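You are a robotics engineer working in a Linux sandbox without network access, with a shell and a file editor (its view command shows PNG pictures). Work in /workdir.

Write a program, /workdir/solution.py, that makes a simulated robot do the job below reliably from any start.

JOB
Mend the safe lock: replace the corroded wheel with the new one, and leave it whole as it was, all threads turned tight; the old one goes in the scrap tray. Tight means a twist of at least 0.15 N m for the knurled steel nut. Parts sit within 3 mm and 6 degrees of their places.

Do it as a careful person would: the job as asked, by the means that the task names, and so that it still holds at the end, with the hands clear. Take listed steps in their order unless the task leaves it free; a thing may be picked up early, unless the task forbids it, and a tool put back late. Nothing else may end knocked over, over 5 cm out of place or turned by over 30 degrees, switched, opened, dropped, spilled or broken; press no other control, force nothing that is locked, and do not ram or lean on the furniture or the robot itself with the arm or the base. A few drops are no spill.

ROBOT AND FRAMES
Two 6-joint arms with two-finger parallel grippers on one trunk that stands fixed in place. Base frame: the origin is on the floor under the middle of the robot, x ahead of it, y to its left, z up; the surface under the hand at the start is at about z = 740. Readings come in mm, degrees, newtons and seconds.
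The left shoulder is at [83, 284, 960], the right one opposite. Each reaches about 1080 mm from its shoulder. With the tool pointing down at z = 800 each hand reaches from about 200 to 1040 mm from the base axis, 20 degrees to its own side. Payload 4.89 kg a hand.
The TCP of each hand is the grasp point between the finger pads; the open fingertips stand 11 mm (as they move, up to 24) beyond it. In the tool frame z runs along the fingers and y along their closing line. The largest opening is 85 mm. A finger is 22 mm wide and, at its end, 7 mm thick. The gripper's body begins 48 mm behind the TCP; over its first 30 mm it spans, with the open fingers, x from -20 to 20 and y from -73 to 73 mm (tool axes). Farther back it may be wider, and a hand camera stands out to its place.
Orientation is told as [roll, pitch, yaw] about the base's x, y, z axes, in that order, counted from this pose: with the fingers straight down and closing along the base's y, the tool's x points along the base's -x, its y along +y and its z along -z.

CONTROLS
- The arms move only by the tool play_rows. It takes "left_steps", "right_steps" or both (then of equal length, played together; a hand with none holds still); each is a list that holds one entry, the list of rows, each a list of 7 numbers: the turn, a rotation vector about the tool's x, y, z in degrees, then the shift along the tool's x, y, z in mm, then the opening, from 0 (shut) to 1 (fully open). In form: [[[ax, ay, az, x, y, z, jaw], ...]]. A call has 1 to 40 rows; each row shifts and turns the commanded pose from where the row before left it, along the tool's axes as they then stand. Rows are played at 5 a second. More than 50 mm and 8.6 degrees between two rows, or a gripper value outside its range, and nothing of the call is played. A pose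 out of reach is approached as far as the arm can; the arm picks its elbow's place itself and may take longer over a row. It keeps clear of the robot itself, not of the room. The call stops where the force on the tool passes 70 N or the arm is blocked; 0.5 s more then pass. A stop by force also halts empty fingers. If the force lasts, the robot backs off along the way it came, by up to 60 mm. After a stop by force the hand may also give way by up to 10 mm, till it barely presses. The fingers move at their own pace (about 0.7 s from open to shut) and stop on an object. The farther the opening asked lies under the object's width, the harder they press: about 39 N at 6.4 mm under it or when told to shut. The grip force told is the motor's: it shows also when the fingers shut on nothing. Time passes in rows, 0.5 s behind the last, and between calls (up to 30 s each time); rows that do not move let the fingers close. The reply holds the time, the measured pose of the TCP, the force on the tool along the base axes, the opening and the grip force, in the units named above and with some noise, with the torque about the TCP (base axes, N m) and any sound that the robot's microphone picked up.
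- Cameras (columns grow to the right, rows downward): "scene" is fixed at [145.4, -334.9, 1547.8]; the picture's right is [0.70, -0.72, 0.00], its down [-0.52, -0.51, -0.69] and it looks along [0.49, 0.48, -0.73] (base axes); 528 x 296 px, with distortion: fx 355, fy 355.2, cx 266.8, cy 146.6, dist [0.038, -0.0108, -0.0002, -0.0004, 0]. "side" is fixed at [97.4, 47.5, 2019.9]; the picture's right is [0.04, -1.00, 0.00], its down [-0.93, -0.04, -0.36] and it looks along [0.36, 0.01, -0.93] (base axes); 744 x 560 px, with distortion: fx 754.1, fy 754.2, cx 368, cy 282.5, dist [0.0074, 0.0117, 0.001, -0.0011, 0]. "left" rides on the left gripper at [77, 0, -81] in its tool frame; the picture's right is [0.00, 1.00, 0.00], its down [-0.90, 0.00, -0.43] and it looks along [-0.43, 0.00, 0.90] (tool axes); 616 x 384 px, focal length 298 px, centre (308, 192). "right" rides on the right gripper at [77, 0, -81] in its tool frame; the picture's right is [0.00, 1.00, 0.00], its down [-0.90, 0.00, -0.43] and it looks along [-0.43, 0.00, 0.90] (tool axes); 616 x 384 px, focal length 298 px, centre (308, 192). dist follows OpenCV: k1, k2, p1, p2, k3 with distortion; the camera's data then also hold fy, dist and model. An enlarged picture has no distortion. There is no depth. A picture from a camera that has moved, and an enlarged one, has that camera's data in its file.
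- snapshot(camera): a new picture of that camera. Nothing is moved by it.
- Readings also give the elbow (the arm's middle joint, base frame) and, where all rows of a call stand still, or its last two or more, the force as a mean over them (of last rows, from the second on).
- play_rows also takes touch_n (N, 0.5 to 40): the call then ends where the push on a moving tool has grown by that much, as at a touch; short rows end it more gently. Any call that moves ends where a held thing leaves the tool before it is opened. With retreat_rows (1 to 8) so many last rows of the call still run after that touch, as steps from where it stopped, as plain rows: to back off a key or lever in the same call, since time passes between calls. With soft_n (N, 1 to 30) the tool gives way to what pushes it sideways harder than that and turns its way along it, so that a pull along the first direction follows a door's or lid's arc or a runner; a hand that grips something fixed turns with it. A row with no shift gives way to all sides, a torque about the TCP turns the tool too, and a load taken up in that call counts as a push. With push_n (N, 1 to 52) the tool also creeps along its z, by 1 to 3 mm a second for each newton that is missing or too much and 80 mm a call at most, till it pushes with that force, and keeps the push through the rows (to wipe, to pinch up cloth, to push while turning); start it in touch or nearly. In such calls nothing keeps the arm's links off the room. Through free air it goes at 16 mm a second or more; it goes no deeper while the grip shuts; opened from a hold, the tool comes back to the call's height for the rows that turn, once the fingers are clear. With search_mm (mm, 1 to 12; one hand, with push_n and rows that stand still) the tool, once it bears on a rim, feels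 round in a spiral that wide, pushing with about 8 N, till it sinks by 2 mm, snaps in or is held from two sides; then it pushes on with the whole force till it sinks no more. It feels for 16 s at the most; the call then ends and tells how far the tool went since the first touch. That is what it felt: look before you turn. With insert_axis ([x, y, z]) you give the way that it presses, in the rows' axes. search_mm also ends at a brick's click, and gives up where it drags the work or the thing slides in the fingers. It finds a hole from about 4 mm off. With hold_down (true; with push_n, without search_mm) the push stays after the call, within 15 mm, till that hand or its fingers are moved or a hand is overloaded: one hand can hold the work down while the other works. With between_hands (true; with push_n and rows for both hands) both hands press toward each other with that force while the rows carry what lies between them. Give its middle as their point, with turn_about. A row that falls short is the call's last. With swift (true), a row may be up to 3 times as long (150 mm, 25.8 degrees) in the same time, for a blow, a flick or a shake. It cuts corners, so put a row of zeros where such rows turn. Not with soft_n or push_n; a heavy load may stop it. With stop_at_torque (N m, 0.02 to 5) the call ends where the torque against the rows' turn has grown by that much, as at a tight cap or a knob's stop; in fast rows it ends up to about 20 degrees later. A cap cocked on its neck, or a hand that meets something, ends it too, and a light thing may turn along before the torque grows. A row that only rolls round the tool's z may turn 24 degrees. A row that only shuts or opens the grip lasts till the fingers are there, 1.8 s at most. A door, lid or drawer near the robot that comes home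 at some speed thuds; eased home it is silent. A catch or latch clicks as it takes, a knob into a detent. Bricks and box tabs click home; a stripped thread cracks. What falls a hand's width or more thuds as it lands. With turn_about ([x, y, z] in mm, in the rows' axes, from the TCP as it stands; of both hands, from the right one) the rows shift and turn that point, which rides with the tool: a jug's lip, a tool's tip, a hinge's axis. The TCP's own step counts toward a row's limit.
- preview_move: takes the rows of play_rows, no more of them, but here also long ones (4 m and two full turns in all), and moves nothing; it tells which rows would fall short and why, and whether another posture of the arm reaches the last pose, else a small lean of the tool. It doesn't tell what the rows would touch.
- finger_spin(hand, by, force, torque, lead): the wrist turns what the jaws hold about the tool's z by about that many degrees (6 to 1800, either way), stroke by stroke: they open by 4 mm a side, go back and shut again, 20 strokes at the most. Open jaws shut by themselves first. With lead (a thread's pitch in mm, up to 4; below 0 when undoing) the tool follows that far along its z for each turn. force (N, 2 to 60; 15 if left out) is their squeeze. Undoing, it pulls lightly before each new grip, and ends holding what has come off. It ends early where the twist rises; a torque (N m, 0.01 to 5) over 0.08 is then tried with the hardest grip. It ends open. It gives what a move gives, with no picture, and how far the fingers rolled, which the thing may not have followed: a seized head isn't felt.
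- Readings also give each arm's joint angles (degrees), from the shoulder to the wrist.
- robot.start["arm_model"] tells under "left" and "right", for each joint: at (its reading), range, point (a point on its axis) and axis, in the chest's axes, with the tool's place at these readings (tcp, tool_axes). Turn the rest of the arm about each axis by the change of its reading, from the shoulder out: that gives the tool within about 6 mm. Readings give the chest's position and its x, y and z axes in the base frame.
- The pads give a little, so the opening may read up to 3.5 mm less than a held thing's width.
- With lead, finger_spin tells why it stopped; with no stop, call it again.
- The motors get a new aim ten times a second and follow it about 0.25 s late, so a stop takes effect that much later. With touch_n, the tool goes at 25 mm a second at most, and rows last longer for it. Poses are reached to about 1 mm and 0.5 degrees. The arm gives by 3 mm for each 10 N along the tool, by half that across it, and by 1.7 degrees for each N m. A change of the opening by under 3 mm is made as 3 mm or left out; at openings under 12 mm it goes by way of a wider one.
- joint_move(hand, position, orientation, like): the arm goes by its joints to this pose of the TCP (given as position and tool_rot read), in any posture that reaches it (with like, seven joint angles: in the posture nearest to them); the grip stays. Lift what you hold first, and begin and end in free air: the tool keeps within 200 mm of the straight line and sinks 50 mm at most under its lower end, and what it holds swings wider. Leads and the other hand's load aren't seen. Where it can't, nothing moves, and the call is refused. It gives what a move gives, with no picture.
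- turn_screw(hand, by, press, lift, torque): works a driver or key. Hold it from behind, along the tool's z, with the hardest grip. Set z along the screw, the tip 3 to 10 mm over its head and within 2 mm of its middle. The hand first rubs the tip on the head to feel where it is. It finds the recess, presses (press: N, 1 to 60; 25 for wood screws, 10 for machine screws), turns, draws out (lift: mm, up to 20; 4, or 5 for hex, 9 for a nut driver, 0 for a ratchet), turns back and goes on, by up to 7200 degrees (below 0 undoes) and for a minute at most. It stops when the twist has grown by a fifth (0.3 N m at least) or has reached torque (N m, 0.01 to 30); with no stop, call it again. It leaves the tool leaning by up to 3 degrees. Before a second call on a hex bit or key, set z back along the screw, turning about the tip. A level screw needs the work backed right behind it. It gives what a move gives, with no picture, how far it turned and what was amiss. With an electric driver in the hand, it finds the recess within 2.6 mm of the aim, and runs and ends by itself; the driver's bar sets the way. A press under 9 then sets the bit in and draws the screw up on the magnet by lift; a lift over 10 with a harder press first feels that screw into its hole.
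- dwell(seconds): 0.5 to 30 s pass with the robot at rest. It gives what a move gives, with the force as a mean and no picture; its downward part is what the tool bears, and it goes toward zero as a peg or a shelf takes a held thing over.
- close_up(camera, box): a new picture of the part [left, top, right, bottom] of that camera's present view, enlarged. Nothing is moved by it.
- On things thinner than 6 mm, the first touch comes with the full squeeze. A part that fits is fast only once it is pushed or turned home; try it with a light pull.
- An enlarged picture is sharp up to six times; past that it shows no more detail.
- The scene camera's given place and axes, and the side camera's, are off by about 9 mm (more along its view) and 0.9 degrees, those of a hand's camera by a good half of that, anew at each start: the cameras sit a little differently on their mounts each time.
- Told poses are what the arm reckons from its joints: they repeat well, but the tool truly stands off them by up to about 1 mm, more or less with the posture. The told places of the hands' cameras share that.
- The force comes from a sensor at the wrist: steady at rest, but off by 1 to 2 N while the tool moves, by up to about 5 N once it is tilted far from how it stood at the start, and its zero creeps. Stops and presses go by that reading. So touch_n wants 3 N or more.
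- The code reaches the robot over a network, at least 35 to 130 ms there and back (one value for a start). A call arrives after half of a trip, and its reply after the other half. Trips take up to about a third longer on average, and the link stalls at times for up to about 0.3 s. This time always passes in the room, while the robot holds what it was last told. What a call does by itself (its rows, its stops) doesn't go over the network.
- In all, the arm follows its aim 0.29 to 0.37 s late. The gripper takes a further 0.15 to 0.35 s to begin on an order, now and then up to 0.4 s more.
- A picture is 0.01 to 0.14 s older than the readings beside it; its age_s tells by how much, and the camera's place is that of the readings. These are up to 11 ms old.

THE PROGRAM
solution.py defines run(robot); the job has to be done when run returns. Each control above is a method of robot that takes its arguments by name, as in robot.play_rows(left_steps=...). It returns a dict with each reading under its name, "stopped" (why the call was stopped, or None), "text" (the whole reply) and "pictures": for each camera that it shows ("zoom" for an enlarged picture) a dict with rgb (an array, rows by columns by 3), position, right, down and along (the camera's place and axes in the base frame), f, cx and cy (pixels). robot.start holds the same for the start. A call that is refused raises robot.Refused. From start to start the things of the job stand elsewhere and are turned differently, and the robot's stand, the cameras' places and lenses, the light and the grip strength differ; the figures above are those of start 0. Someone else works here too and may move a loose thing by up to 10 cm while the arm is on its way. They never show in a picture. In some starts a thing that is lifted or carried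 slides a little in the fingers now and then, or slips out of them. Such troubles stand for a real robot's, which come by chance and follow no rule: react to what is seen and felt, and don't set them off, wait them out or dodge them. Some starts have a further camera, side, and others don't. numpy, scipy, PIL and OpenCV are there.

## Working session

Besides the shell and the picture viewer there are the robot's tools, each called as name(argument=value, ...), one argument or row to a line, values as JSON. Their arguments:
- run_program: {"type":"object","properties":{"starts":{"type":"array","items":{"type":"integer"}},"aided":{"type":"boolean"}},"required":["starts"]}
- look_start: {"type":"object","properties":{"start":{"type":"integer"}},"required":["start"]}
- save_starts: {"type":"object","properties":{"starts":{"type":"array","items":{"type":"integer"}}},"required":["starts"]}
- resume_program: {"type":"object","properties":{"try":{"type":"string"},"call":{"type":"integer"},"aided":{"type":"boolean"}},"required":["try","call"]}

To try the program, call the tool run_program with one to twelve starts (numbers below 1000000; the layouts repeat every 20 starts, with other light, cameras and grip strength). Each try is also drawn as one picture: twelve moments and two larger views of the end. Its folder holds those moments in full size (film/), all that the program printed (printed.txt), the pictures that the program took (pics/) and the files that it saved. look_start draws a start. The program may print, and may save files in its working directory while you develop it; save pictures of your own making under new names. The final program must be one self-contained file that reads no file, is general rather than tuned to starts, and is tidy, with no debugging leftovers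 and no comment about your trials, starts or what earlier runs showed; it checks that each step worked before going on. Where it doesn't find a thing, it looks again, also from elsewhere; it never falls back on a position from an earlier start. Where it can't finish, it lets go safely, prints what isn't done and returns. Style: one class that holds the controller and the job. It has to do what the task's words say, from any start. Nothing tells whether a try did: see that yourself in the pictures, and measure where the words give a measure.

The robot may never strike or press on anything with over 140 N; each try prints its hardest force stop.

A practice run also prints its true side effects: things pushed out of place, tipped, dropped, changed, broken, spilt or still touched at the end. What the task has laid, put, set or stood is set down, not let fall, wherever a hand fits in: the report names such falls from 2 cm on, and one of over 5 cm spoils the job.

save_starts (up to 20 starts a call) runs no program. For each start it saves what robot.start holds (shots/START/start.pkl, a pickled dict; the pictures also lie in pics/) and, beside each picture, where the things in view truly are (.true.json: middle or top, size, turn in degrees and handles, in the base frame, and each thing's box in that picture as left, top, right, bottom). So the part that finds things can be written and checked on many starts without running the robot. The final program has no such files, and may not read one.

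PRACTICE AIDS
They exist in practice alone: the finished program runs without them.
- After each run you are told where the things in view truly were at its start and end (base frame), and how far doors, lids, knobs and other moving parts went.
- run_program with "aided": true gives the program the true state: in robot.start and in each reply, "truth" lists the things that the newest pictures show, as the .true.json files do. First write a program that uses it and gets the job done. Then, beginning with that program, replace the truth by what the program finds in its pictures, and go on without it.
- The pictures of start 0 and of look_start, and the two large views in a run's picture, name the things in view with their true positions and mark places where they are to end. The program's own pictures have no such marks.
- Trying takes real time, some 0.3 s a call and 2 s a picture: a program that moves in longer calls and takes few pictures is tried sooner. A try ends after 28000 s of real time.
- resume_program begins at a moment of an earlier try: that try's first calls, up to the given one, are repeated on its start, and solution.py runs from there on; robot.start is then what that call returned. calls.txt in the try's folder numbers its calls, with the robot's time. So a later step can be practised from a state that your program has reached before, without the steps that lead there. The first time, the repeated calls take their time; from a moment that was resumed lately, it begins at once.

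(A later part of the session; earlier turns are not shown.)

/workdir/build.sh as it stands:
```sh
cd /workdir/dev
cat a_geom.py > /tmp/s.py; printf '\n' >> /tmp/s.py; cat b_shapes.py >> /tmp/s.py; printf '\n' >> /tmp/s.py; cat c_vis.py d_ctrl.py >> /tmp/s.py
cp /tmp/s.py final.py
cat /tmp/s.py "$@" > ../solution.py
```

```bash
cd /workdir && sed -n 1,480p dev/d_ctrl.py
```

```text
# ---------------------------------------------------------------- the job

TABLE = 740.0  # nominal; each hand feels for the true height, and z is counted from there
WIDE_OPEN = 85.0
WRIST_OFFSET = 127.0
WRIST_SWING = 163.0
ARM_LENGTH = 785.0
STEEPEST_TIP = 70.0
PITCH = 1.0
THREAD_LENGTH = 6.5
TIGHT = 0.15
ATTEMPTS = 8
VANTAGES = ((-30, 0, 0), (0, 60, -90), (0, -60, 90), (-220, 0, 0), (-60, 250, 0), (-60, -250, 0))


class Setback(Exception):
    """A step did not work out."""


class LockMender:
    """The controller of the two arms, and the job that it does with them."""

    def __init__(self, robot):
        self.robot = robot
        self.readings = dict(robot.start)
        self.hands = [self.new_hand("left", 1), self.new_hand("right", -1)]
        self.hand = self.hands[0]
        self.load = None
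        self.hold = None
        self.held = None
        self.spots = None
        self.room = None

        self.body = lock_shape()
        self.nuts = [new_nut(stud) for stud in STUDS]
        self.cover = new_cover()
        self.arm = new_arm()
        self.cam = new_wheel("drive cam", 3, "steel", CAM_NOTCH)
        self.wheels = [new_wheel("wheel", level) for level in (2, 1, 0)]
        self.spare = new_wheel("new wheel", 2)
        self.parts = [*self.nuts, self.cover, self.arm, self.cam, *self.wheels, self.spare]
        self.lock = new_thing("lock", self.body, (-8, 0, 8), UPRIGHT)
        self.tray = new_tray()
        for part in self.parts:
            self.set_seated(part, part is not self.spare)

    def new_hand(self, side, sign):
        chest = np.array(self.readings["chest axes"]).T
        shoulder = chest @ self.readings["arm_model"][side]["point"][0]
        self.hand = SimpleNamespace(side=side, sign=sign, table=TABLE, mount=np.eye(4),
                                    shoulder=shoulder + self.readings["chest position"],
                                    opening=WIDE_OPEN, calibrated=False)
        self.hand.aim = self.tool()
        self.hand.lens = make_view(self.readings["pictures"][side], np.eye(4), TABLE)
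        self.hand.camera = np.linalg.inv(self.tool()) @ self.hand.lens.told
        return self.hand

    # ------------------------------------------------------------ readings and moves

    def call(self, control, **arguments):
        try:
            reply = getattr(self.robot, control)(**arguments)
        except self.robot.Refused as refusal:
            raise Setback(f"{control} was refused: {refusal}") from refusal
        self.readings.update(reply)
        return reply

    def reading(self, name):
        return np.array(self.readings[f"{self.hand.side}_{name}"], float)

    def tool(self):
        """The hand's measured pose, with its z toward the wrist."""
        roll, pitch, yaw = self.reading("tool_rot")
        return frame(self.reading("position") - self.hand.table * UP, yaw, pitch, roll)

    def play(self, poses, opening=None, **options):
        """Play one row for each pose; tell whether something stopped them."""
        hand = self.hand
        hand.opening = hand.opening if opening is None else opening
        for first in range(0, len(poses), 40):
            start, rows = hand.aim, []
            for pose in poses[first:first + 40]:
                step = np.round(step_between(hand.aim, pose) * [-1, 1, -1, -1, 1, -1], 4).tolist()
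                rows.append([*step[3:], *step[:3], hand.opening / WIDE_OPEN])
                hand.aim = pose
            stopped = self.call("play_rows", **{f"{hand.side}_steps": [rows]}, **options)["stopped"]
            self.track_aim(start, stopped, options)
            if self.load and self.reading("gripper_width") < 5:
                part = self.load
                self.let_go(part.width + 12)
                raise Setback(f"the {part.name} slipped out of the fingers")
            if stopped:
                return True
        return False

    def track_aim(self, start, stopped, options):
        """Keep the estimate of the commanded pose, from which the next row counts."""
        aim, tool = self.hand.aim, self.tool()
        if stopped and "touch_n" in options:
            way = unit(aim[:3, 3] - start[:3, 3])
            aim = moved_to(aim, aim[:3, 3] + way * (way @ (tool[:3, 3] - aim[:3, 3])))
        error = step_between(aim, tool)
        adrift = np.abs(error).max() > 2.5 or "measured" in (stopped or "")
        self.hand.aim = tool if adrift or "search_mm" in options else aim @ twist(0.3 * error)

    def move(self, goal, opening=None, pace=30.0, **options):
        return self.play(between(self.hand.aim, goal, pace), opening, **options)

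    def lift(self, height, pace=8.0, **options):
        return self.move(raised(self.hand.aim, height), pace=pace, **options)

    def jaws(self, opening):
        self.play([self.hand.aim], opening)

    def let_go(self, opening):
        if self.load:
            self.load.pose = self.pose_of(self.load)
            self.load = None
        self.jaws(opening)
        self.hand.aim = self.tool()

    def bearing(self, place):
        """The hand's heading at this place when its wrist is in the middle of its range."""
        x, y = (place[:2] - self.hand.shoulder[:2])
        aside = np.arcsin(min(WRIST_OFFSET / np.hypot(x, y), 1))
        return np.degrees(np.arctan2(y, x) + self.hand.sign * aside)

    def winding(self, pose):
        """How far the wrist is wound from the middle of its range at this pose."""
        return wrapped(yaw_of(pose) - self.bearing(pose[:3, 3]))

    def overreach(self, pose):
        """How much farther from the shoulder this pose lies than the arm reaches."""
        x, y, z = apply(pose, [0, 0, 242]) + TABLE * UP - self.hand.shoulder
        return np.hypot(np.sqrt(abs(x * x + y * y - WRIST_OFFSET ** 2)) - 100, z) - ARM_LENGTH

    def can_reach(self, pose):
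        return abs(self.winding(pose)) < WRIST_SWING and self.overreach(pose) < 15

    def travel(self, goal, opening=None):
        """Go to a pose over all that is in the way, and feel the way down to it."""
        start = self.hand.aim
        change = np.abs(step_between(start, goal))
        if change.max() < 1.5 and opening == self.hand.opening:
            return
        way = [moved_to(goal, [*goal[:2, 3], max(start[2, 3], goal[2, 3])])]
        if max(*np.abs(goal - start)[:2, 3], *change[3:]) > 6:
            obstacles = self.surroundings().points
            way = [raised(pose, self.headroom(pose, obstacles)) for pose in self.route(start, goal)]
        way = [start, way[0], *way]
        stopped = self.play([pose for a, b in zip(way, way[1:]) for pose in between(a, b, 35)],
                            opening)
        if not stopped and 2.5 < way[-1][2, 3] - goal[2, 3] and self.is_at(way[-1]):
            self.move(goal, pace=5, touch_n=8)
        if not self.is_at(goal):
            raise Setback(f"the {self.hand.side} hand did not get to where it was sent")

    def is_at(self, pose):
        return np.abs(step_between(pose, self.tool())).max() < 6

    def route(self, start, goal):
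        """Poses from start to goal that keep the wrist in its range, and upright on the way."""
        stops = []
        for pose in (start, goal):
            roll, pitch, yaw = Rotation.from_matrix(pose[:3, :3]).as_euler("xyz", degrees=True)
            bearing = self.bearing(pose[:3, 3])
            stops.append(np.array([*pose[:3, 3], bearing + wrapped(yaw - bearing), pitch, roll]))
        if max(tilt_of(start), tilt_of(goal)) > 15:
            stops[1:1] = [stop * [1, 1, 1, 1, 0, 0] for stop in stops]
        way = [start]
        for a, b in zip(stops, stops[1:]):
            count = 2 + int(max(np.linalg.norm((b - a)[:2]) / 30, np.abs(b - a)[3:].sum() / 8))
            way += [frame(stop[:3], *stop[3:]) for stop in np.linspace(a, b, count)[1:]]
        return way

    def headroom(self, pose, obstacles):
        """How much higher than this pose the hand has to pass; a load is carried low."""
        points = apply(pose, [[x, 0, -finger_length(0)] for x in (-11, 11)])
        if self.load:
            points = np.vstack([points, apply(pose @ self.held, self.load.shape.points)])
        reach = max(np.linalg.norm(points[:, :2] - pose[:2, 3], axis=1).max(), 35) + 22
        near = np.linalg.norm(obstacles[:, :2] - pose[:2, 3], axis=1) < reach
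        floor = obstacles[near, 2].max(initial=24 if self.load and tilt_of(pose) < 35 else 82)
        return max(floor + 8 - points[:, 2].min(), 0)

    def rest(self):
        self.travel(frame([560, 420 * self.hand.sign, 320]), WIDE_OPEN)

    def use(self, hand):
        if hand is not self.hand:
            self.rest()
            self.hand = hand

    def use_nearest(self, *poses):
        """Work with the hand that reaches these poses best."""
        def stretch(hand):
            distance = max(np.linalg.norm(pose[:2, 3] - hand.shoulder[:2]) for pose in poses)
            return distance - 60 * (hand is self.hand)
        self.use(min(self.hands, key=stretch))

    # ------------------------------------------------------------ what lies where

    def set_seated(self, part, seated):
        if part.seated and not seated:
            part.pose = self.pose_of(part)
        part.seated = seated
        shown = [*self.nuts, self.cover] if self.cover.seated else self.parts
        self.lock.period = 180 if self.cover.seated else 360
        self.lock.shape = joined(self.body, *[placed(p.shape, p.seat) for p in shown if p.seated])

    def pose_of(self, thing):
        if thing is self.load:
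            return self.tool() @ self.held
        if thing.seated and self.lock.pose is not None:
            return self.lock.pose @ thing.seat
        return thing.pose

    def surroundings(self, but=None):
        """One model of all known things but this one and the load."""
        things = [thing for thing in (self.lock, self.tray, *self.parts)
                  if thing is not self.load and thing is not but
                  and not (thing.seated and but is self.lock)]
        return joined(model(), *[
            placed(self.body if thing is self.lock else thing.shape, self.pose_of(thing))
            for thing in things if self.pose_of(thing) is not None])

    def crowding(self, pose, opening, known):
        """At how many points the hand would come down on the known things."""
        tips = apply(pose, [[x, side * (opening / 2 + out), 1.5 - finger_length(opening)]
                            for x in range(-10, 11, 5) for side in (-1, 1) for out in (1, 6)])
        hand = placed(hand_shape(opening), pose)
        return (hidden(known.points, pose[:3, 3] - 1e5 * UP, hand.solids).sum()
                + hidden(tips, pose[:3, 3] + 1e5 * UP, known.solids).sum())

    # ------------------------------------------------------------ looking

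    def look(self, points=None):
        """A picture from the hand's camera: all of it, or enlarged around these points."""
        hand = self.hand
        if points is None:
            picture = self.call("snapshot", camera=hand.side)["pictures"][hand.side]
        else:
            hand.lens.pose = self.tool() @ hand.camera @ hand.mount
            box = box_around(hand.lens, points)
            picture = self.call("close_up", camera=hand.side, box=box)["pictures"]["zoom"]
        fingers = placed(gripper_shape(self.reading("gripper_width")), self.tool())
        return make_view(picture, hand.mount, hand.table, fingers.solids)

    def face(self, target, distance, heading=0.0, pitch=10.0, aside=0.0):
        """Bring the empty hand's camera to bear on a point, as well as the arm reaches."""
        sight = apply(self.hand.camera, [aside, -0.1 * distance, distance])
        goal = frame(target, heading, pitch) @ frame(-sight)
        inward = unit((self.hand.shoulder - target) * [1, 1, 0])
        goal = frame(1.2 * max(self.overreach(goal), 0) * inward) @ goal
        self.travel(raised(goal, self.headroom(goal, self.surroundings().points)), WIDE_OPEN)

    def survey(self):
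        """Find the lock, set both hands by it, and map the bare table before it."""
        self.use(self.hands[1])
        self.search(self.lock, np.array([620.0, 0, 0]))
        for hand in reversed(self.hands):
            self.use(hand)
            self.calibrate()
        lock = self.lock.pose[:3, 3]
        self.face(lock - [170, 0, 0], 420)
        places, bare, _ = clutter(self.look(), lock - [170, 0, 0])
        room = 3.0 * ndimage.distance_transform_edt(bare)[::4, ::4]
        places = places[::4, ::4]
        keep = (room > 35) & (places[..., 0] < lock[0] - 80)
        self.spots, self.room = places[keep], room[keep]
        self.search(self.spare, lock)
        self.search(self.tray, lock)

    def calibrate(self):
        """Learn how the hand's camera sits, and how high the table is, from the shut lock."""
        hand, lock = self.hand, self.lock
        views, poses = [], []
        for heading, pitch, aside in ((125, 0, 40), (50, 25, -40), (0, -12, 40), (-50, 25, 40),
                                      (-125, 0, -40)):
            target = apply(lock.pose, [0, 0, 50])
            self.face(target, 200, self.bearing(target) + heading, pitch, aside)
            view = self.look(apply(lock.pose, 1.25 * lock.shape.points))
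            guesses = [raised(lock.pose, height) for height in range(-16, 17, 4)]
            score, pose = recognise(view, lock, guesses, 30, UPRIGHT)
            if score > lock.sure:
                views.append(view)
                poses.append(pose)
        if len(views) < 4:
            raise Setback(f"the {hand.side} camera did not make out the lock")
        for _ in range(2):
            hand.mount, lock.pose = fit_mount(views, lock.shape, poses)
            for view in views:
                view.pose = view.told @ hand.mount
            poses = [fit([view], lock.shape, lock.pose, (2, 2, 2, 0.5, 0.5, 1)) for view in views]
        knob = frame(lock.pose[:3, 3] * [1, 1, 0] + (KNOB_TOP + finger_length(0)) * UP)
        self.travel(raised(knob, lock.pose[2, 3] + 8), 0)
        if not self.lift(-16, 1.0, touch_n=4):
            raise Setback("the cover's knob was not felt")
        hand.table += self.tool()[2, 3] - knob[2, 3]
        hand.aim = moved_to(hand.aim, [*hand.aim[:2, 3], knob[2, 3]])
        hand.calibrated = True
        lock.pose = raised(lock.pose, -lock.pose[2, 3])

    def search(self, thing, near):
        """Look for a thing all over the table, from several places, and note where it is."""
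        known = self.surroundings(thing)
        for attempt, (x, y, heading) in enumerate(VANTAGES):
            centre = np.array([max(near[0] + x, 330), near[1] + y, 0])
            self.use_nearest(frame(centre))
            self.face(centre, 400, heading)
            for spot in hiding_places(thing, self.look(), centre, near * [1, 1, 0], known):
                self.face(centre, 400, heading)
                view = self.look(spot + edge(circle(thing.radius + 40), 0).points)
                finds = [recognise(view, thing, along_sight(thing, turns, spot, view.pose[:3, 3]),
                                   45, thing.slack, known=known)
                         for turns in ways_to_lie(thing, tumbled=attempt > 0)]
                poses = [pose for score, pose in finds if score > thing.sure]
                if poses and thing is not self.lock:
                    poses = self.cross_checked(thing, poses, view, known)
                if poses:
                    thing.pose = self.steadied(thing, poses[0])
                    return
        raise Setback(f"the {thing.name} was not found")

    def cross_checked(self, thing, poses, view, known):
        """Those of the poses that a look from another side bears out; the best first."""
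        middle = np.maximum(apply(poses[0], thing.middle), [-np.inf, -np.inf, 0])
        self.face(middle, 400, 90 if view.pose[1, 3] > middle[1] else -90, 5)
        views = [view, self.look(np.vstack([apply(pose, thing.shape.points) for pose in poses]))]
        views[1].screens += known.solids
        finds = []
        for pose in poses:
            pose = fit(views, thing.shape, pose, thing.slack)
            scores = [likeness(each, thing.shape, pose) for each in views]
            sunken = apply(pose, thing.shape.points)[:, 2].min() < -3.5
            if min(scores) > thing.sure and has_room(thing, pose, known) and not sunken:
                finds.append((sum(evidence(each, thing.shape, pose) for each in views), pose))
        return best_first(finds)

    def steadied(self, thing, pose):
        """Of the poses that look the same, the one nearest to the thing's last."""
        last = self.pose_of(thing)
        last = np.eye(4) if last is None else last
        change = last[:3, :3].T @ pose[:3, :3]
        spin = np.degrees(np.arctan2(change[0, 1] - change[1, 0], change[0, 0] + change[1, 1]))
        return pose @ frame(yaw=thing.period * round(spin / thing.period) if thing.period else spin)

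    def look_at(self, thing):
        """An enlarged picture of where a thing is expected, with all that may hide it there."""
        view = self.look(apply(self.pose_of(thing), thing.shape.points))
        if thing is not self.load:
            view.screens += self.surroundings(thing).solids
            if self.load:
                view.screens += placed(self.load.shape, self.pose_of(self.load)).solids
        return view

    def follow_load(self):
        """Look how the load sits in the fingers; tell whether it was seen."""
        part, tool = self.load, self.tool()
        guesses = [tool @ frame([0, 0, sag - 20], pitch=pitch) @ frame([0, 0, 20]) @ self.held
                   for sag in (0, -4) for pitch in (0, -8, 8, -18, 18)]
        score, pose = recognise(self.look_at(part), part, guesses, 12, PINCHED, tool)
        if score > part.sure:
            self.held = np.linalg.inv(tool) @ self.steadied(part, pose)
        return score > part.sure

    def follow(self, thing):
        """Look from where the hand is whether a thing is still there, and note how it lies."""
        score, pose = recognise(self.look_at(thing), thing, [thing.pose], 12, LEVEL,
                                least=0.05 if self.load else 0.25)
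        if score > thing.sure:
            thing.pose = self.steadied(thing, pose)
        return score > thing.sure

    def inspect(self, thing, heading=0):
        """A thing's pose by two close looks, or None if it is not about where it is expected."""
        expected, slack, heights = self.pose_of(thing), LOOSE, (0, -4, 4)
        if thing.seat is None:
            expected, slack, heights = frame([*expected[:2, 3], 0], yaw_of(expected)), LEVEL, [0]
        guesses = [raised(expected, height) @ frame(yaw=yaw)
                   for height in heights for yaw in (0, -8, 8)]
        views = []
        for aside in (-50, 50):
            self.face(apply(expected, thing.middle), 200, heading, 0, aside)
            views.append(self.look_at(thing))
        pose = best_first([recognise(view, thing, guesses, 12, slack) for view in views])[0]
        pose = fit(views, thing.shape, pose, slack, doubt=1.2)
        scores = [likeness(view, thing.shape, pose) for view in views]
        seen = np.mean(scores) > thing.sure and min(scores) > thing.sure - 0.1
        if seen and (thing.seat is None or has_room(thing, pose, self.surroundings(thing))):
            return self.steadied(thing, pose)
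        return None

    def locate(self, thing, search=True):
        """Measure with the empty hand where a thing is, and search if it has gone."""
        pose = self.inspect(thing)
        if pose is None and search:
            self.search(thing, apply(thing.pose, thing.middle))
            pose = self.inspect(thing)
        thing.pose = thing.pose if pose is None else pose

    def sits_right(self, part):
        """Look whether a part sits in its place; if not, it counts as loose."""
        self.locate(self.lock)
        for heading in (0, 45):
            pose = self.inspect(part, heading)
            if pose is not None:
                error = step_between(self.pose_of(part), pose)
                if np.linalg.norm(error[:3]) < 2.2 and np.linalg.norm(error[3:]) < 4.5:
                    return True
        self.set_seated(part, False)
        part.pose = part.pose if pose is None else pose
        return False

    # ------------------------------------------------------------ taking and setting down

    def choose_hold(self, part):
        """The freest hold within reach; after approaches that came to nothing, another."""
        pose, known = self.pose_of(part), self.surroundings(part)
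        holds = fitting_holds(part, pose) if tilt_of(pose) < 40 else turning_holds(part, pose)
        holds = [hold for hold in holds + freeing_holds(part, pose) if self.can_reach(hold.pose)]
        if not holds:
            raise Setback(f"the {part.name} lies out of reach")
        holds.sort(key=lambda hold: sum(
            self.crowding(hold.pose @ frame([x, 0, 0]), hold.width + 7, known)
            for x in (-1.5, 1.5)) // 6)
        return holds[part.approaches ** 2 // 4 % len(holds)]

    def approach(self, part):
        """Bring the open fingers around a part, looking on the way whether it is still there."""
        watched = self.lock if part.seated else part
        for attempt in range(5):
            last = self.pose_of(part)
            if attempt or not part.seated:
                self.locate(watched)
            expected = self.pose_of(part)
            unmoved = attempt and np.abs(step_between(last, expected)).max() < 3
            hold = self.hold = self.choose_hold(part)
            part.approaches += 1
            self.travel(hold.pose @ frame([0, 0, 28]), hold.width + 9)
            seen = self.follow(watched)
            if (seen or unmoved) and np.abs(step_between(expected, self.pose_of(part))).max() < 6:
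                grasp = self.pose_of(part) @ np.linalg.inv(expected) @ hold.pose
                self.move(grasp @ frame([0, 0, 26]))
                if self.move(grasp, pace=2.5, touch_n=4):
                    self.move(self.hand.aim @ frame([0, 0, 1.3 + hold.width / 100]))
                if self.is_at(grasp):
                    return
                self.move(grasp @ frame([0, 0, 28]))
        raise Setback(f"the {part.name} could not be approached")

    def grip(self, part, width, exact=True):
        self.jaws(0)
        if not (width - 4 if exact else 5) < self.reading("gripper_width") < width + 2:
            self.jaws(width + 9)
            raise Setback(f"the fingers missed the {part.name}")

    def take_up(self, part):
        self.held = np.linalg.inv(self.tool()) @ self.pose_of(part)
        self.set_seated(part, False)
        self.load, part.approaches = part, 0

    def pick(self, part):
        """Take a part from wherever it is, and see how it sits in the fingers."""
        self.approach(part)
        x, y, height = step_between(self.lock.pose @ part.seat, self.pose_of(part))[:3]
        on_guide = np.hypot(x, y) < 3 and height < part.rise
        if on_guide and part.threaded:
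            self.unscrew(part, height)
        else:
            self.grip(part, self.hold.width, self.hold.purpose != "free")
        self.take_up(part)
        free = raised(self.hand.aim, part.rise - height + 5 if on_guide else 12)
        if all(self.move(free, pace=4, touch_n=9) for _ in range(3)):
            raise Setback(f"the {part.name} does not come free")
        self.follow_load()

    def set_down(self, goal):
```

```bash
cd /workdir && sed -n 481,1000p dev/d_ctrl.py
```

```text
        """Lower the load till it rests with the hand at about the goal, and let go."""
        try:
            self.travel(raised(goal, 30))
        except Setback:
            if not self.load:
                raise
            return False
        self.lift(-20, 4, touch_n=4)
        touched = self.move(raised(goal, -9), pace=1.5, touch_n=4)
        if not touched or self.tool()[2, 3] > goal[2, 3] + 13:
            self.lift(25)
            return False
        self.lift(0.7)
        self.let_go(min(self.reading("gripper_width").item() + 10, WIDE_OPEN))
        self.lift(25)
        return True

    def resting_grasps(self, part, spot, turning=False):
        """Hand poses that rest the load on a spot, so that it lies well for the next hold."""
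        x, y, z = self.held[:3, 2]
        pitch = -np.degrees(np.arctan2(x, z))
        sideways = self.bearing(spot) - 80 * self.hand.sign
        if z > 0.85:
            heading = yaw_of(self.lock.pose) - yaw_of(frame(pitch=pitch) @ self.held)
        elif turning:
            heading, pitch = sideways, pitch % 360
            pitch = min(pitch - 90 * (pitch > 125 and not part.notch), STEEPEST_TIP)
        else:
            heading, pitch = sideways - np.degrees(np.arctan2(-y, -x)), 0
        for aside in (0, 25, -25, 50, -50, 90, -90)[:3 if turning and z <= 0.85 else None]:
            turn = frame(yaw=heading + aside, pitch=pitch)
            lowest = apply(turn @ self.held, part.shape.points)[:, 2].min()
            pose = moved_to(turn, spot - [*apply(turn @ self.held, part.middle)[:2], lowest])
            if self.can_reach(pose):
                yield pose

    def set_aside(self, part):
        """Set the load down on a bare spot near the lock."""
        known = self.surroundings()
        obstacles = known.points
        distances = np.linalg.norm(self.spots[:, None, :2] - obstacles[::3, :2], axis=2)
        room = np.minimum(self.room, (distances - 0.45 * obstacles[::3, 2]).min(1))
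        away = np.linalg.norm(self.spots - self.lock.pose[:3, 3], axis=1)
        tried = []
        for index in np.argsort(away + 20 * np.maximum(part.radius + 35 - room, 0))[:300]:
            spot = self.spots[index]
            if len(tried) == 3 or any(np.linalg.norm(spot - other) < 90 for other in tried):
                continue
            turning = self.hold.purpose == "turn" and len(tried) < 2
            goals = [goal for goal in self.resting_grasps(part, spot, turning)
                     if not self.crowding(raised(goal, -10), 65, known)]
            if goals and self.set_down(goals[0]):
                return
            tried += [spot] * bool(goals)
        raise Setback(f"there is no room to set the {part.name} down")

    # ------------------------------------------------------------ fitting

    def feed(self, part, depth, heading=None):
        """Lower the load onto its guide till it is no more than depth above its seat."""
        def goal():
            seat = self.lock.pose @ part.seat
            if heading is not None:
                seat = frame(seat[:3, 3], heading + yaw_of(self.held))
            return seat @ np.linalg.inv(self.held)

        def is_home():
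            return self.tool()[2, 3] <= goal()[2, 3] + depth

        self.travel(raised(goal(), part.rise + 8))
        for attempt in range(5):
            if not self.follow(self.lock):
                self.set_aside(part)
                self.locate(self.lock)
                raise Setback("the lock was not seen where it was expected")
            if not self.follow_load():
                raise Setback(f"the {part.name} in the fingers could not be made out")
            self.move(raised(goal(), part.rise + 2))
            self.lift(-part.rise - 5, 3 if part is self.cover else 1.5, touch_n=5)
            for radius in (0, 0.7, 1.2):
                if not is_home():
                    self.wiggle(radius)
            if attempt and not is_home():
                self.play([self.hand.aim] * 8, push_n=7, search_mm=2)
            if is_home():
                return
            self.lift(goal()[2, 3] + part.rise + 8 - self.hand.aim[2, 3], 3)
        raise Setback(f"the {part.name} does not go onto its seat")

    def wiggle(self, radius):
        """Push the load lightly while it goes round a small circle."""
        shifts = [*circle(radius, corners=10), (radius, 0), (0, 0), (0, 0)]
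        self.play([frame([x, y, 0]) @ self.hand.aim for x, y in shifts], push_n=7)

    def stroke(self, turn, lead=0.0, pace=23.0, **options):
        """Roll the hand about its own axis; a turn above 0 is the way that undoes a nut."""
        shares = np.linspace(0, 1, 2 + int(abs(turn) / pace))[1:]
        poses = [self.hand.aim @ frame([0, 0, lead * share * turn / 360], share * turn)
                 for share in shares]
        return self.play(poses, **options)

    def rewind(self, nut, winding):
        """Open the fingers, centre them on the nut and roll the wrist back for a stroke."""
        self.let_go(nut.width + 8)
        self.move(frame(nut.pose[:3, 3], yaw_of(self.hand.aim)) @ nut.grip)
        self.stroke(winding - self.winding(self.hand.aim))

    def is_fast(self):
        """Pull lightly at the nut in the fingers to feel whether its thread holds it."""
        height, pulled = self.tool()[2, 3], 0
        while pulled < 8 and (pulled < 2 or self.reading("contact_force")[2] > -3.5):
            self.play([raised(self.hand.aim, 1)] * 2)
            pulled += 1
            if self.tool()[2, 3] > height + 1.8:
                return False
        self.lift(-pulled)
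        return True

    def unscrew(self, nut, height):
        """Undo a nut that stands so high over its seat, till it is loose in the fingers."""
        nut.pose = self.pose_of(nut)
        self.set_seated(nut, False)
        advance = PITCH * WRIST_SWING / 180
        for strokes in range(1, 16):
            self.rewind(nut, -WRIST_SWING)
            self.grip(nut, nut.width)
            self.stroke(2 * WRIST_SWING, lead=PITCH)
            if height + strokes * advance > THREAD_LENGTH - 2.5 and not self.is_fast():
                nut.pose = self.tool() @ np.linalg.inv(nut.grip)
                return
            if height + strokes * advance < THREAD_LENGTH:
                nut.pose = raised(nut.pose, advance)
        raise Setback("a nut does not come off its thread")

    def start_thread(self, nut):
        """Turn the held nut about its stud, under a light push, till the thread takes it."""
        stud = (self.lock.pose @ nut.seat)[:3, 3]
        for _ in range(4):
            self.feed(nut, THREAD_LENGTH + 1.2, self.bearing(stud) + WRIST_SWING - 3)
            axis = self.hand.aim @ self.held
            self.play([axis @ frame(yaw=-8 * row) @ np.linalg.inv(self.held)
                       for row in range(1, 41)], push_n=5)
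            if self.is_fast():
                return
            self.lift(8)
        raise Setback("a nut does not take its thread")

    def tighten(self, nut):
        """Run a started nut down and turn it tight, with what margin the grip can give."""
        seat = (self.lock.pose @ nut.seat)[2, 3]
        for _ in range(12):
            self.rewind(nut, WRIST_SWING)
            self.grip(nut, nut.width)
            nut.pose = raised(nut.pose, max(-PITCH * WRIST_SWING / 180, seat - nut.pose[2, 3]))
            stiff = self.stroke(-2 * WRIST_SWING, lead=PITCH, pace=15, stop_at_torque=0.1)
            if stiff and any(self.wring(nut, TIGHT + margin) for margin in (0.1, 0.05, 0.02, 0)):
                return
        raise Setback("a nut does not come tight")

    def wring(self, nut, torque):
        """Turn a nut on; tell whether the twist rose to this torque."""
        self.rewind(nut, 60)
        reply = self.call("finger_spin", hand=self.hand.side, by=120, force=30, torque=torque,
                          lead=PITCH)
        self.let_go(nut.width + 8)
        return "rose to the torque" in reply["text"]

    # ------------------------------------------------------------ the steps of the job

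    def take_out(self, part):
        self.use_nearest(self.lock.pose, self.pose_of(part))
        self.pick(part)
        self.set_aside(part)

    def pick_upright(self, part, goal):
        """Take a part by its top, turning it on the table first where that is needed."""
        for _ in range(6):
            self.use_nearest(goal, self.pose_of(part))
            self.pick(part)
            there = goal @ np.linalg.inv(self.held)
            crowded = self.crowding(there, part.width + 4, self.surroundings()) > 12
            awkward = part.period and (crowded or not self.can_reach(there))
            square = tilt_of(self.held) < 6 and np.linalg.norm(self.held[:2, 3]) < 6
            if self.hold.purpose == "fit" and square and not awkward:
                return
            self.set_aside(part)
        raise Setback(f"the {part.name} could not be turned upright")

    def scrap(self, part):
        """Lay a part in the scrap tray, unless it lies there."""
        self.use_nearest(self.tray.pose, self.pose_of(part))
        if self.lies_in_tray(part):
            return
        floor = apply(self.tray.pose, [0, 0, TRAY_FLOOR])
        self.pick_upright(part, frame(floor, yaw_of(self.lock.pose)))
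        for goal in self.resting_grasps(part, floor):
            self.travel(raised(goal, 45))
            if not self.follow(self.tray):
                raise Setback("the scrap tray is no longer where it was")
            if self.set_down(goal):
                break
        if self.load or not self.lies_in_tray(part):
            raise Setback(f"the {part.name} did not come to lie in the tray")

    def lies_in_tray(self, part):
        self.locate(self.tray)
        if not part.seated:
            self.locate(part)
        middle = apply(np.linalg.inv(self.tray.pose) @ self.pose_of(part), part.middle)
        return (np.abs(middle) < [34, 24, 14]).all()

    def put_in(self, part):
        seat = self.lock.pose @ part.seat
        self.pick_upright(part, seat)
        if part.threaded:
            self.start_thread(part)
            self.tighten(part)
        else:
            self.feed(part, 1.8)
            self.let_go(part.width + 8)
        self.set_seated(part, True)
        self.lift(25)
        if not self.sits_right(part):
            raise Setback(f"the {part.name} does not sit right")

    def persist(self, step, *arguments):
        """Do a step; after a setback put the load down, look again and start it anew."""
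        for attempt in range(ATTEMPTS):
            try:
                if attempt:
                    self.recover()
                    if self.hand.calibrated:
                        self.locate(self.lock, search=False)
                return step(*arguments)
            except Setback as setback:
                if attempt == ATTEMPTS - 1:
                    raise
                print(f"Starting the step anew: {setback}.")

    def recover(self):
        """Leave the hand empty and clear of the work."""
        if self.load and self.lift(10, 2, touch_n=9):
            self.lift(-3)
            self.let_go(self.hold.width + 8)
        if self.load:
            self.set_aside(self.load)
        self.jaws(min(self.reading("gripper_width").item() + 6, WIDE_OPEN))
        self.lift(20)

    def find_bolt_side(self):
        """Shut, the lock looks the same from two sides; open, it shows which is which."""
        self.face(apply(self.lock.pose, self.lock.middle), 200, pitch=0)
        view, about = self.look_at(self.lock), frame(yaw=180)
        same, turned = (recognise(view, self.lock, [pose], 12, LEVEL)[0]
                        for pose in (self.lock.pose, self.lock.pose @ about))
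        if turned > max(same, self.lock.sure):
            self.lock.pose, self.cover.pose = self.lock.pose @ about, self.cover.pose @ about

    def is_corroded(self, wheel):
        self.locate(self.lock)
        return tint_of(self.look_at(wheel), wheel.patch, self.pose_of(wheel)) == "rust"

    def mend(self):
        self.persist(self.survey)
        removed = [*self.nuts, self.cover, self.arm, self.cam]
        for part in removed:
            self.persist(self.take_out, part)
            if part is self.cover:
                self.persist(self.find_bolt_side)
        for wheel in self.wheels:
            if self.persist(self.is_corroded, wheel):
                break
            self.persist(self.take_out, wheel)
            removed.append(wheel)
        else:
            raise Setback("no wheel looks corroded")
        wheel.name, wheel.tint = "corroded wheel", "rust"
        self.spare.seat, self.spare.rise = wheel.seat, wheel.rise
        self.persist(self.scrap, wheel)
        for part in (self.spare, *reversed(removed)):
            self.persist(self.put_in, part)
        self.persist(self.scrap, wheel)
        self.persist(self.rest)

    def run(self):
        try:
            self.mend()
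            print("The lock is mended and shut, and the corroded wheel lies in the scrap tray.")
        except Setback as setback:
            loose = ", ".join(part.name for part in self.parts if not part.seated)
            print(f"The job is not done: {setback}. Not in the lock: {loose}.")
            for step in (self.recover, self.rest):
                try:
                    step()
                except Setback as further:
                    print(f"The hand stays where it is: {further}.")
                    return


def run(robot):
    LockMender(robot).run()
```

```bash
cd /workdir && cat dev/e_dev.py dev/x_fault.py st.py lk.py lg.py && sh build.sh e_dev.py && python -c "import ast;ast.parse(open('solution.py').read())" && tail -5 solution.py
```

```text
# ======================= development only =======================
import pickle, time, traceback, functools, os
def log(*a):
    with open("log.txt","a") as f: f.write(" ".join(map(str,a))+"\n")
def ps(P):
    if P is None: return 'None'
    r,p,y=Rotation.from_matrix(P[:3,:3]).as_euler('xyz',degrees=True)
    return '[%.1f %.1f %.1f|r%.1f p%.1f y%.1f]'%(*P[:3,3],r,p,y)
def brief(a):
    if hasattr(a,'purpose'): return '%s %s w%.0f'%(a.purpose,ps(a.pose),a.width)
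    if isinstance(a,SimpleNamespace): return getattr(a,'name',getattr(a,'side','ns'))
    if isinstance(a,np.ndarray): return ps(a) if a.shape==(4,4) else str(np.round(a,1)) if a.size<7 else 'arr'
    return '%.1f'%a if isinstance(a,float) else str(a)
_recognise=recognise
def recognise(view,thing,guesses,radius,*a,**k):
    t=time.process_time(); s,P=_recognise(view,thing,guesses,radius,*a,**k)
    log('      rec #%d'%view.n,thing.name,'%.2f'%s,ps(P),'n=%d %.1fs'%(len(guesses),time.process_time()-t))
    im=np.ascontiguousarray(view.rgb[:,:,::-1].astype(np.uint8))
    if P is not None:
        p,_,_,c=edge_offsets(view,placed(thing.shape,P),.35)
        for q,w in zip(project(view,p),c): cv2.circle(im,(int(q[0]*16),int(q[1]*16)),16,(0,255,0) if w>.4 else (255,0,255),-1,cv2.LINE_AA,4)
    cv2.putText(im,'%d %s %.2f'%(view.n,thing.name,s),(4,22),0,.7,(0,255,255),2); view.best=max(s,getattr(view,'best',0))
    if s>=view.best: cv2.imwrite('r%03d.jpg'%view.n,im)
    return s,P
class Dev(LockMender):
    n=0; calls=0; depth=0
    def call(s,control,**k):
        r=super().call(control,**k); s.calls+=1
        if control not in('snapshot','close_up'):
            l=s.readings;h=s.hand.side
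            log('        c%d'%s.calls,*[f'{a}={len(b[0]) if "steps" in a else b}'.replace('_steps','') for a,b in k.items() if a!='hand'],'t%.0f'%l['time_s'],ps(s.tool()),'F',*l[h+'_contact_force'],'Tz',l[h+'_ft_torque'][2],'w',l[h+'_gripper_width'],l[h+'_grip_force'],
                *[x.replace('the force on the tool changed by as much','TOUCH')[:75] for x in r['text'].split('chest axes')[1].split('\n')[1:]])
        return r
    def look(s,points=None):
        v=super().look(points); s.n+=1; v.n=s.n
        pickle.dump(dict(rgb=v.rgb.astype(np.uint8),told=v.told,pose=v.pose,focal=v.focal,centre=v.centre,screens=v.screens,tool=s.tool(),hand=s.hand.side,table=s.hand.table,truth=s.readings.get('truth')),open('v%03d.pkl'%s.n,'wb'))
        return v
    def save(s):
        d={k:v for k,v in s.__dict__.items() if k not in('robot','readings')}
        pickle.dump(d,open('state%d.pkl'%s.calls,'wb')); log('STATE',s.calls)
    def calibrate(s):
        r=super().calibrate(); log('CAL',s.hand.side,np.round(step_between(np.eye(4),s.hand.mount),2),'table %.2f'%s.hand.table,ps(s.lock.pose)); return r
    def follow_load(s):
        r=super().follow_load(); log('      held',ps(s.held)); return r
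    def truth(s,t,P):
        T=[x for x in s.readings.get('truth') or [] if t.name.split()[-1] in x['name'].split()[-1:] and 'centre' in x]
        if not T or P is None: return ''
        c=apply(P,t.middle)+[0,0,740]; x=min(T,key=lambda x:np.linalg.norm(x['centre']-c))
        return 'err %s true tilt %s yaw %s'%(np.round(c-x['centre'],1),x['tilt'],x['yaw']+90)
    def inspect(s,t,*a):
        r=super().inspect(t,*a); log('     inspect',t.name,ps(r),s.truth(t,r if r is not None else s.pose_of(t))); return r
    def cross_checked(s,t,*a):
        r=super().cross_checked(t,*a); log('     cross',t.name,*map(ps,r),s.truth(t,r[0] if r else a[0][0])); return r
_fm=fit_mount
def fit_mount(*a):
    r=_fm(*a); log('      mount',np.round(step_between(np.eye(4),r[0]),2),ps(r[1])); return r
def traced(name):
    f=getattr(Dev,name)
    def g(s,*a,**k):
        log(' '*s.depth+name.upper(),*map(brief,a)); s.depth+=1
        try:
            r=f(s,*a,**k)
            if r is not None: log(' '*s.depth+name,'->',brief(r))
            return r
        except Setback as e:
            if not hasattr(e,'told'): e.told=1; log('!!! SETBACK',name,e)
            raise
        finally: s.depth-=1
    setattr(Dev,name,g)
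for _n in 'choose_hold search locate sits_right approach pick set_down set_aside feed is_fast unscrew start_thread tighten wring take_out pick_upright scrap put_in recover is_corroded'.split():
    if hasattr(Dev,_n): traced(_n)
def run(robot):
    t=time.time()
    try: Dev(robot).run()
    except Exception: log(traceback.format_exc()); print(traceback.format_exc()[-600:])
    log('END real %.0f cpu %.0f'%(time.time()-t,time.process_time()))

P_FAULT=0.5
_play=Dev.play
def _fplay(s,poses,opening=None,**o):
    if not hasattr(s,'rng'):
        s.rng=np.random.default_rng(int(np.asarray(s.robot.start['pictures']['left']['rgb']).sum())%100000); s.done=set(); s.phase='out'
    if s.load is s.spare: s.phase='in'
    key=(id(s.load),s.phase)
    if s.load and not o and len(poses)>7 and key not in s.done and np.linalg.norm(poses[0][:2,3]-poses[-1][:2,3])>40:
        s.done.add(key)
        if s.rng.random()<P_FAULT:
            k=int(s.rng.integers(1,len(poses)-3))
            _play(s,poses[:k]); log('!!! INJECT',s.load.name,s.phase,ps(np.linalg.inv(s.lock.pose)@s.pose_of(s.load)),'call',s.calls)
            _play(s,poses[k:k+1],s.reading('gripper_width').item()+12)
            return _play(s,[s.hand.aim]*2,0)
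    return _play(s,poses,opening,**o)
Dev.play=_fplay
import sys,re,glob,numpy as np,collections
F=collections.defaultdict(list); S=collections.defaultdict(list)
for d in sorted(glob.glob(f'runs/{sys.argv[1]}*/log.txt')):
    L=open(d).read().split('\n'); cur=None
    for l in L:
        m=re.match(r' *FEED (\D+) ',l)
        if m: cur=[d.split('start')[1].split('/')[0]+':']; F[m.group(1)].append(cur); continue
        if cur is not None:
            if 'search_mm' in l: cur.append('S')
            elif 'push_n=7' in l: cur.append('P')
            elif 'touch_n=5' in l: cur.append('t')
            elif re.match(r' *[A-Z_]{4,}',l): cur=None
        m=re.match(r' *rec #\d+ (\D+) (\d\.\d\d) .* n=(\d+)',l)
        if m and int(m.group(3))<12: S[m.group(1),int(m.group(3))].append(float(m.group(2)))
for k,v in F.items(): print(k,' '.join(''.join(c) for c in v))
for k,v in sorted(S.items()): print(k,len(v),np.sort(v)[:6],np.median(v))
import sys,re,glob
for f in sorted(glob.glob(f'runs/{sys.argv[1]}*/log.txt')):
    last=None; step=''; out=[]; cal=0
    for l in open(f):
        if l.startswith('CAL'): cal+=1
        m=re.match(r' *(UNSCREW|FEED|START_THREAD|TIGHTEN|PICK) (\D+)',l)
        if m: step+=m.group(1)[:2]+'.'+m.group(2).strip()[-3:]+' '
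        m=re.match(r' *rec #(\d+) lock (0\.[5-9]\d) \[(\S+) (\S+) .*y(\S+)\]',l)
        if m and cal>=2:
            p=[float(x) for x in m.groups()[2:]]
            if last and max(abs(a-b) for a,b in zip(p,last))>1.3: out.append('#%s %s(%.1f %.1f %.1f)'%(m.group(1),step,*[a-b for a,b in zip(p,last)]))
            last=p; step=''
    print(f.split('/')[1],*out)
import sys,re
# lg.py run pattern before after [nth]
d,pat,b,a=sys.argv[1],sys.argv[2],int(sys.argv[3]),int(sys.argv[4]); n=int(sys.argv[5]) if len(sys.argv)>5 else 0
L=open(f'runs/{d}/log.txt').read().split('\n')
i=[k for k,l in enumerate(L) if re.search(pat,l)][n]
for l in L[max(i-b,0):i+a+1]:
    l=re.sub(r'stopped in row (\d+) \(\w+ hand\):',r'STOP\1',l.strip()); l=re.sub(r' as was asked.*','',l)
    print(l.replace('right=','R').replace('left=','L')[:200])
def run(robot):
    t=time.time()
    try: Dev(robot).run()
    except Exception: log(traceback.format_exc()); print(traceback.format_exc()[-600:])
    log('END real %.0f cpu %.0f'%(time.time()-t,time.process_time()))
```

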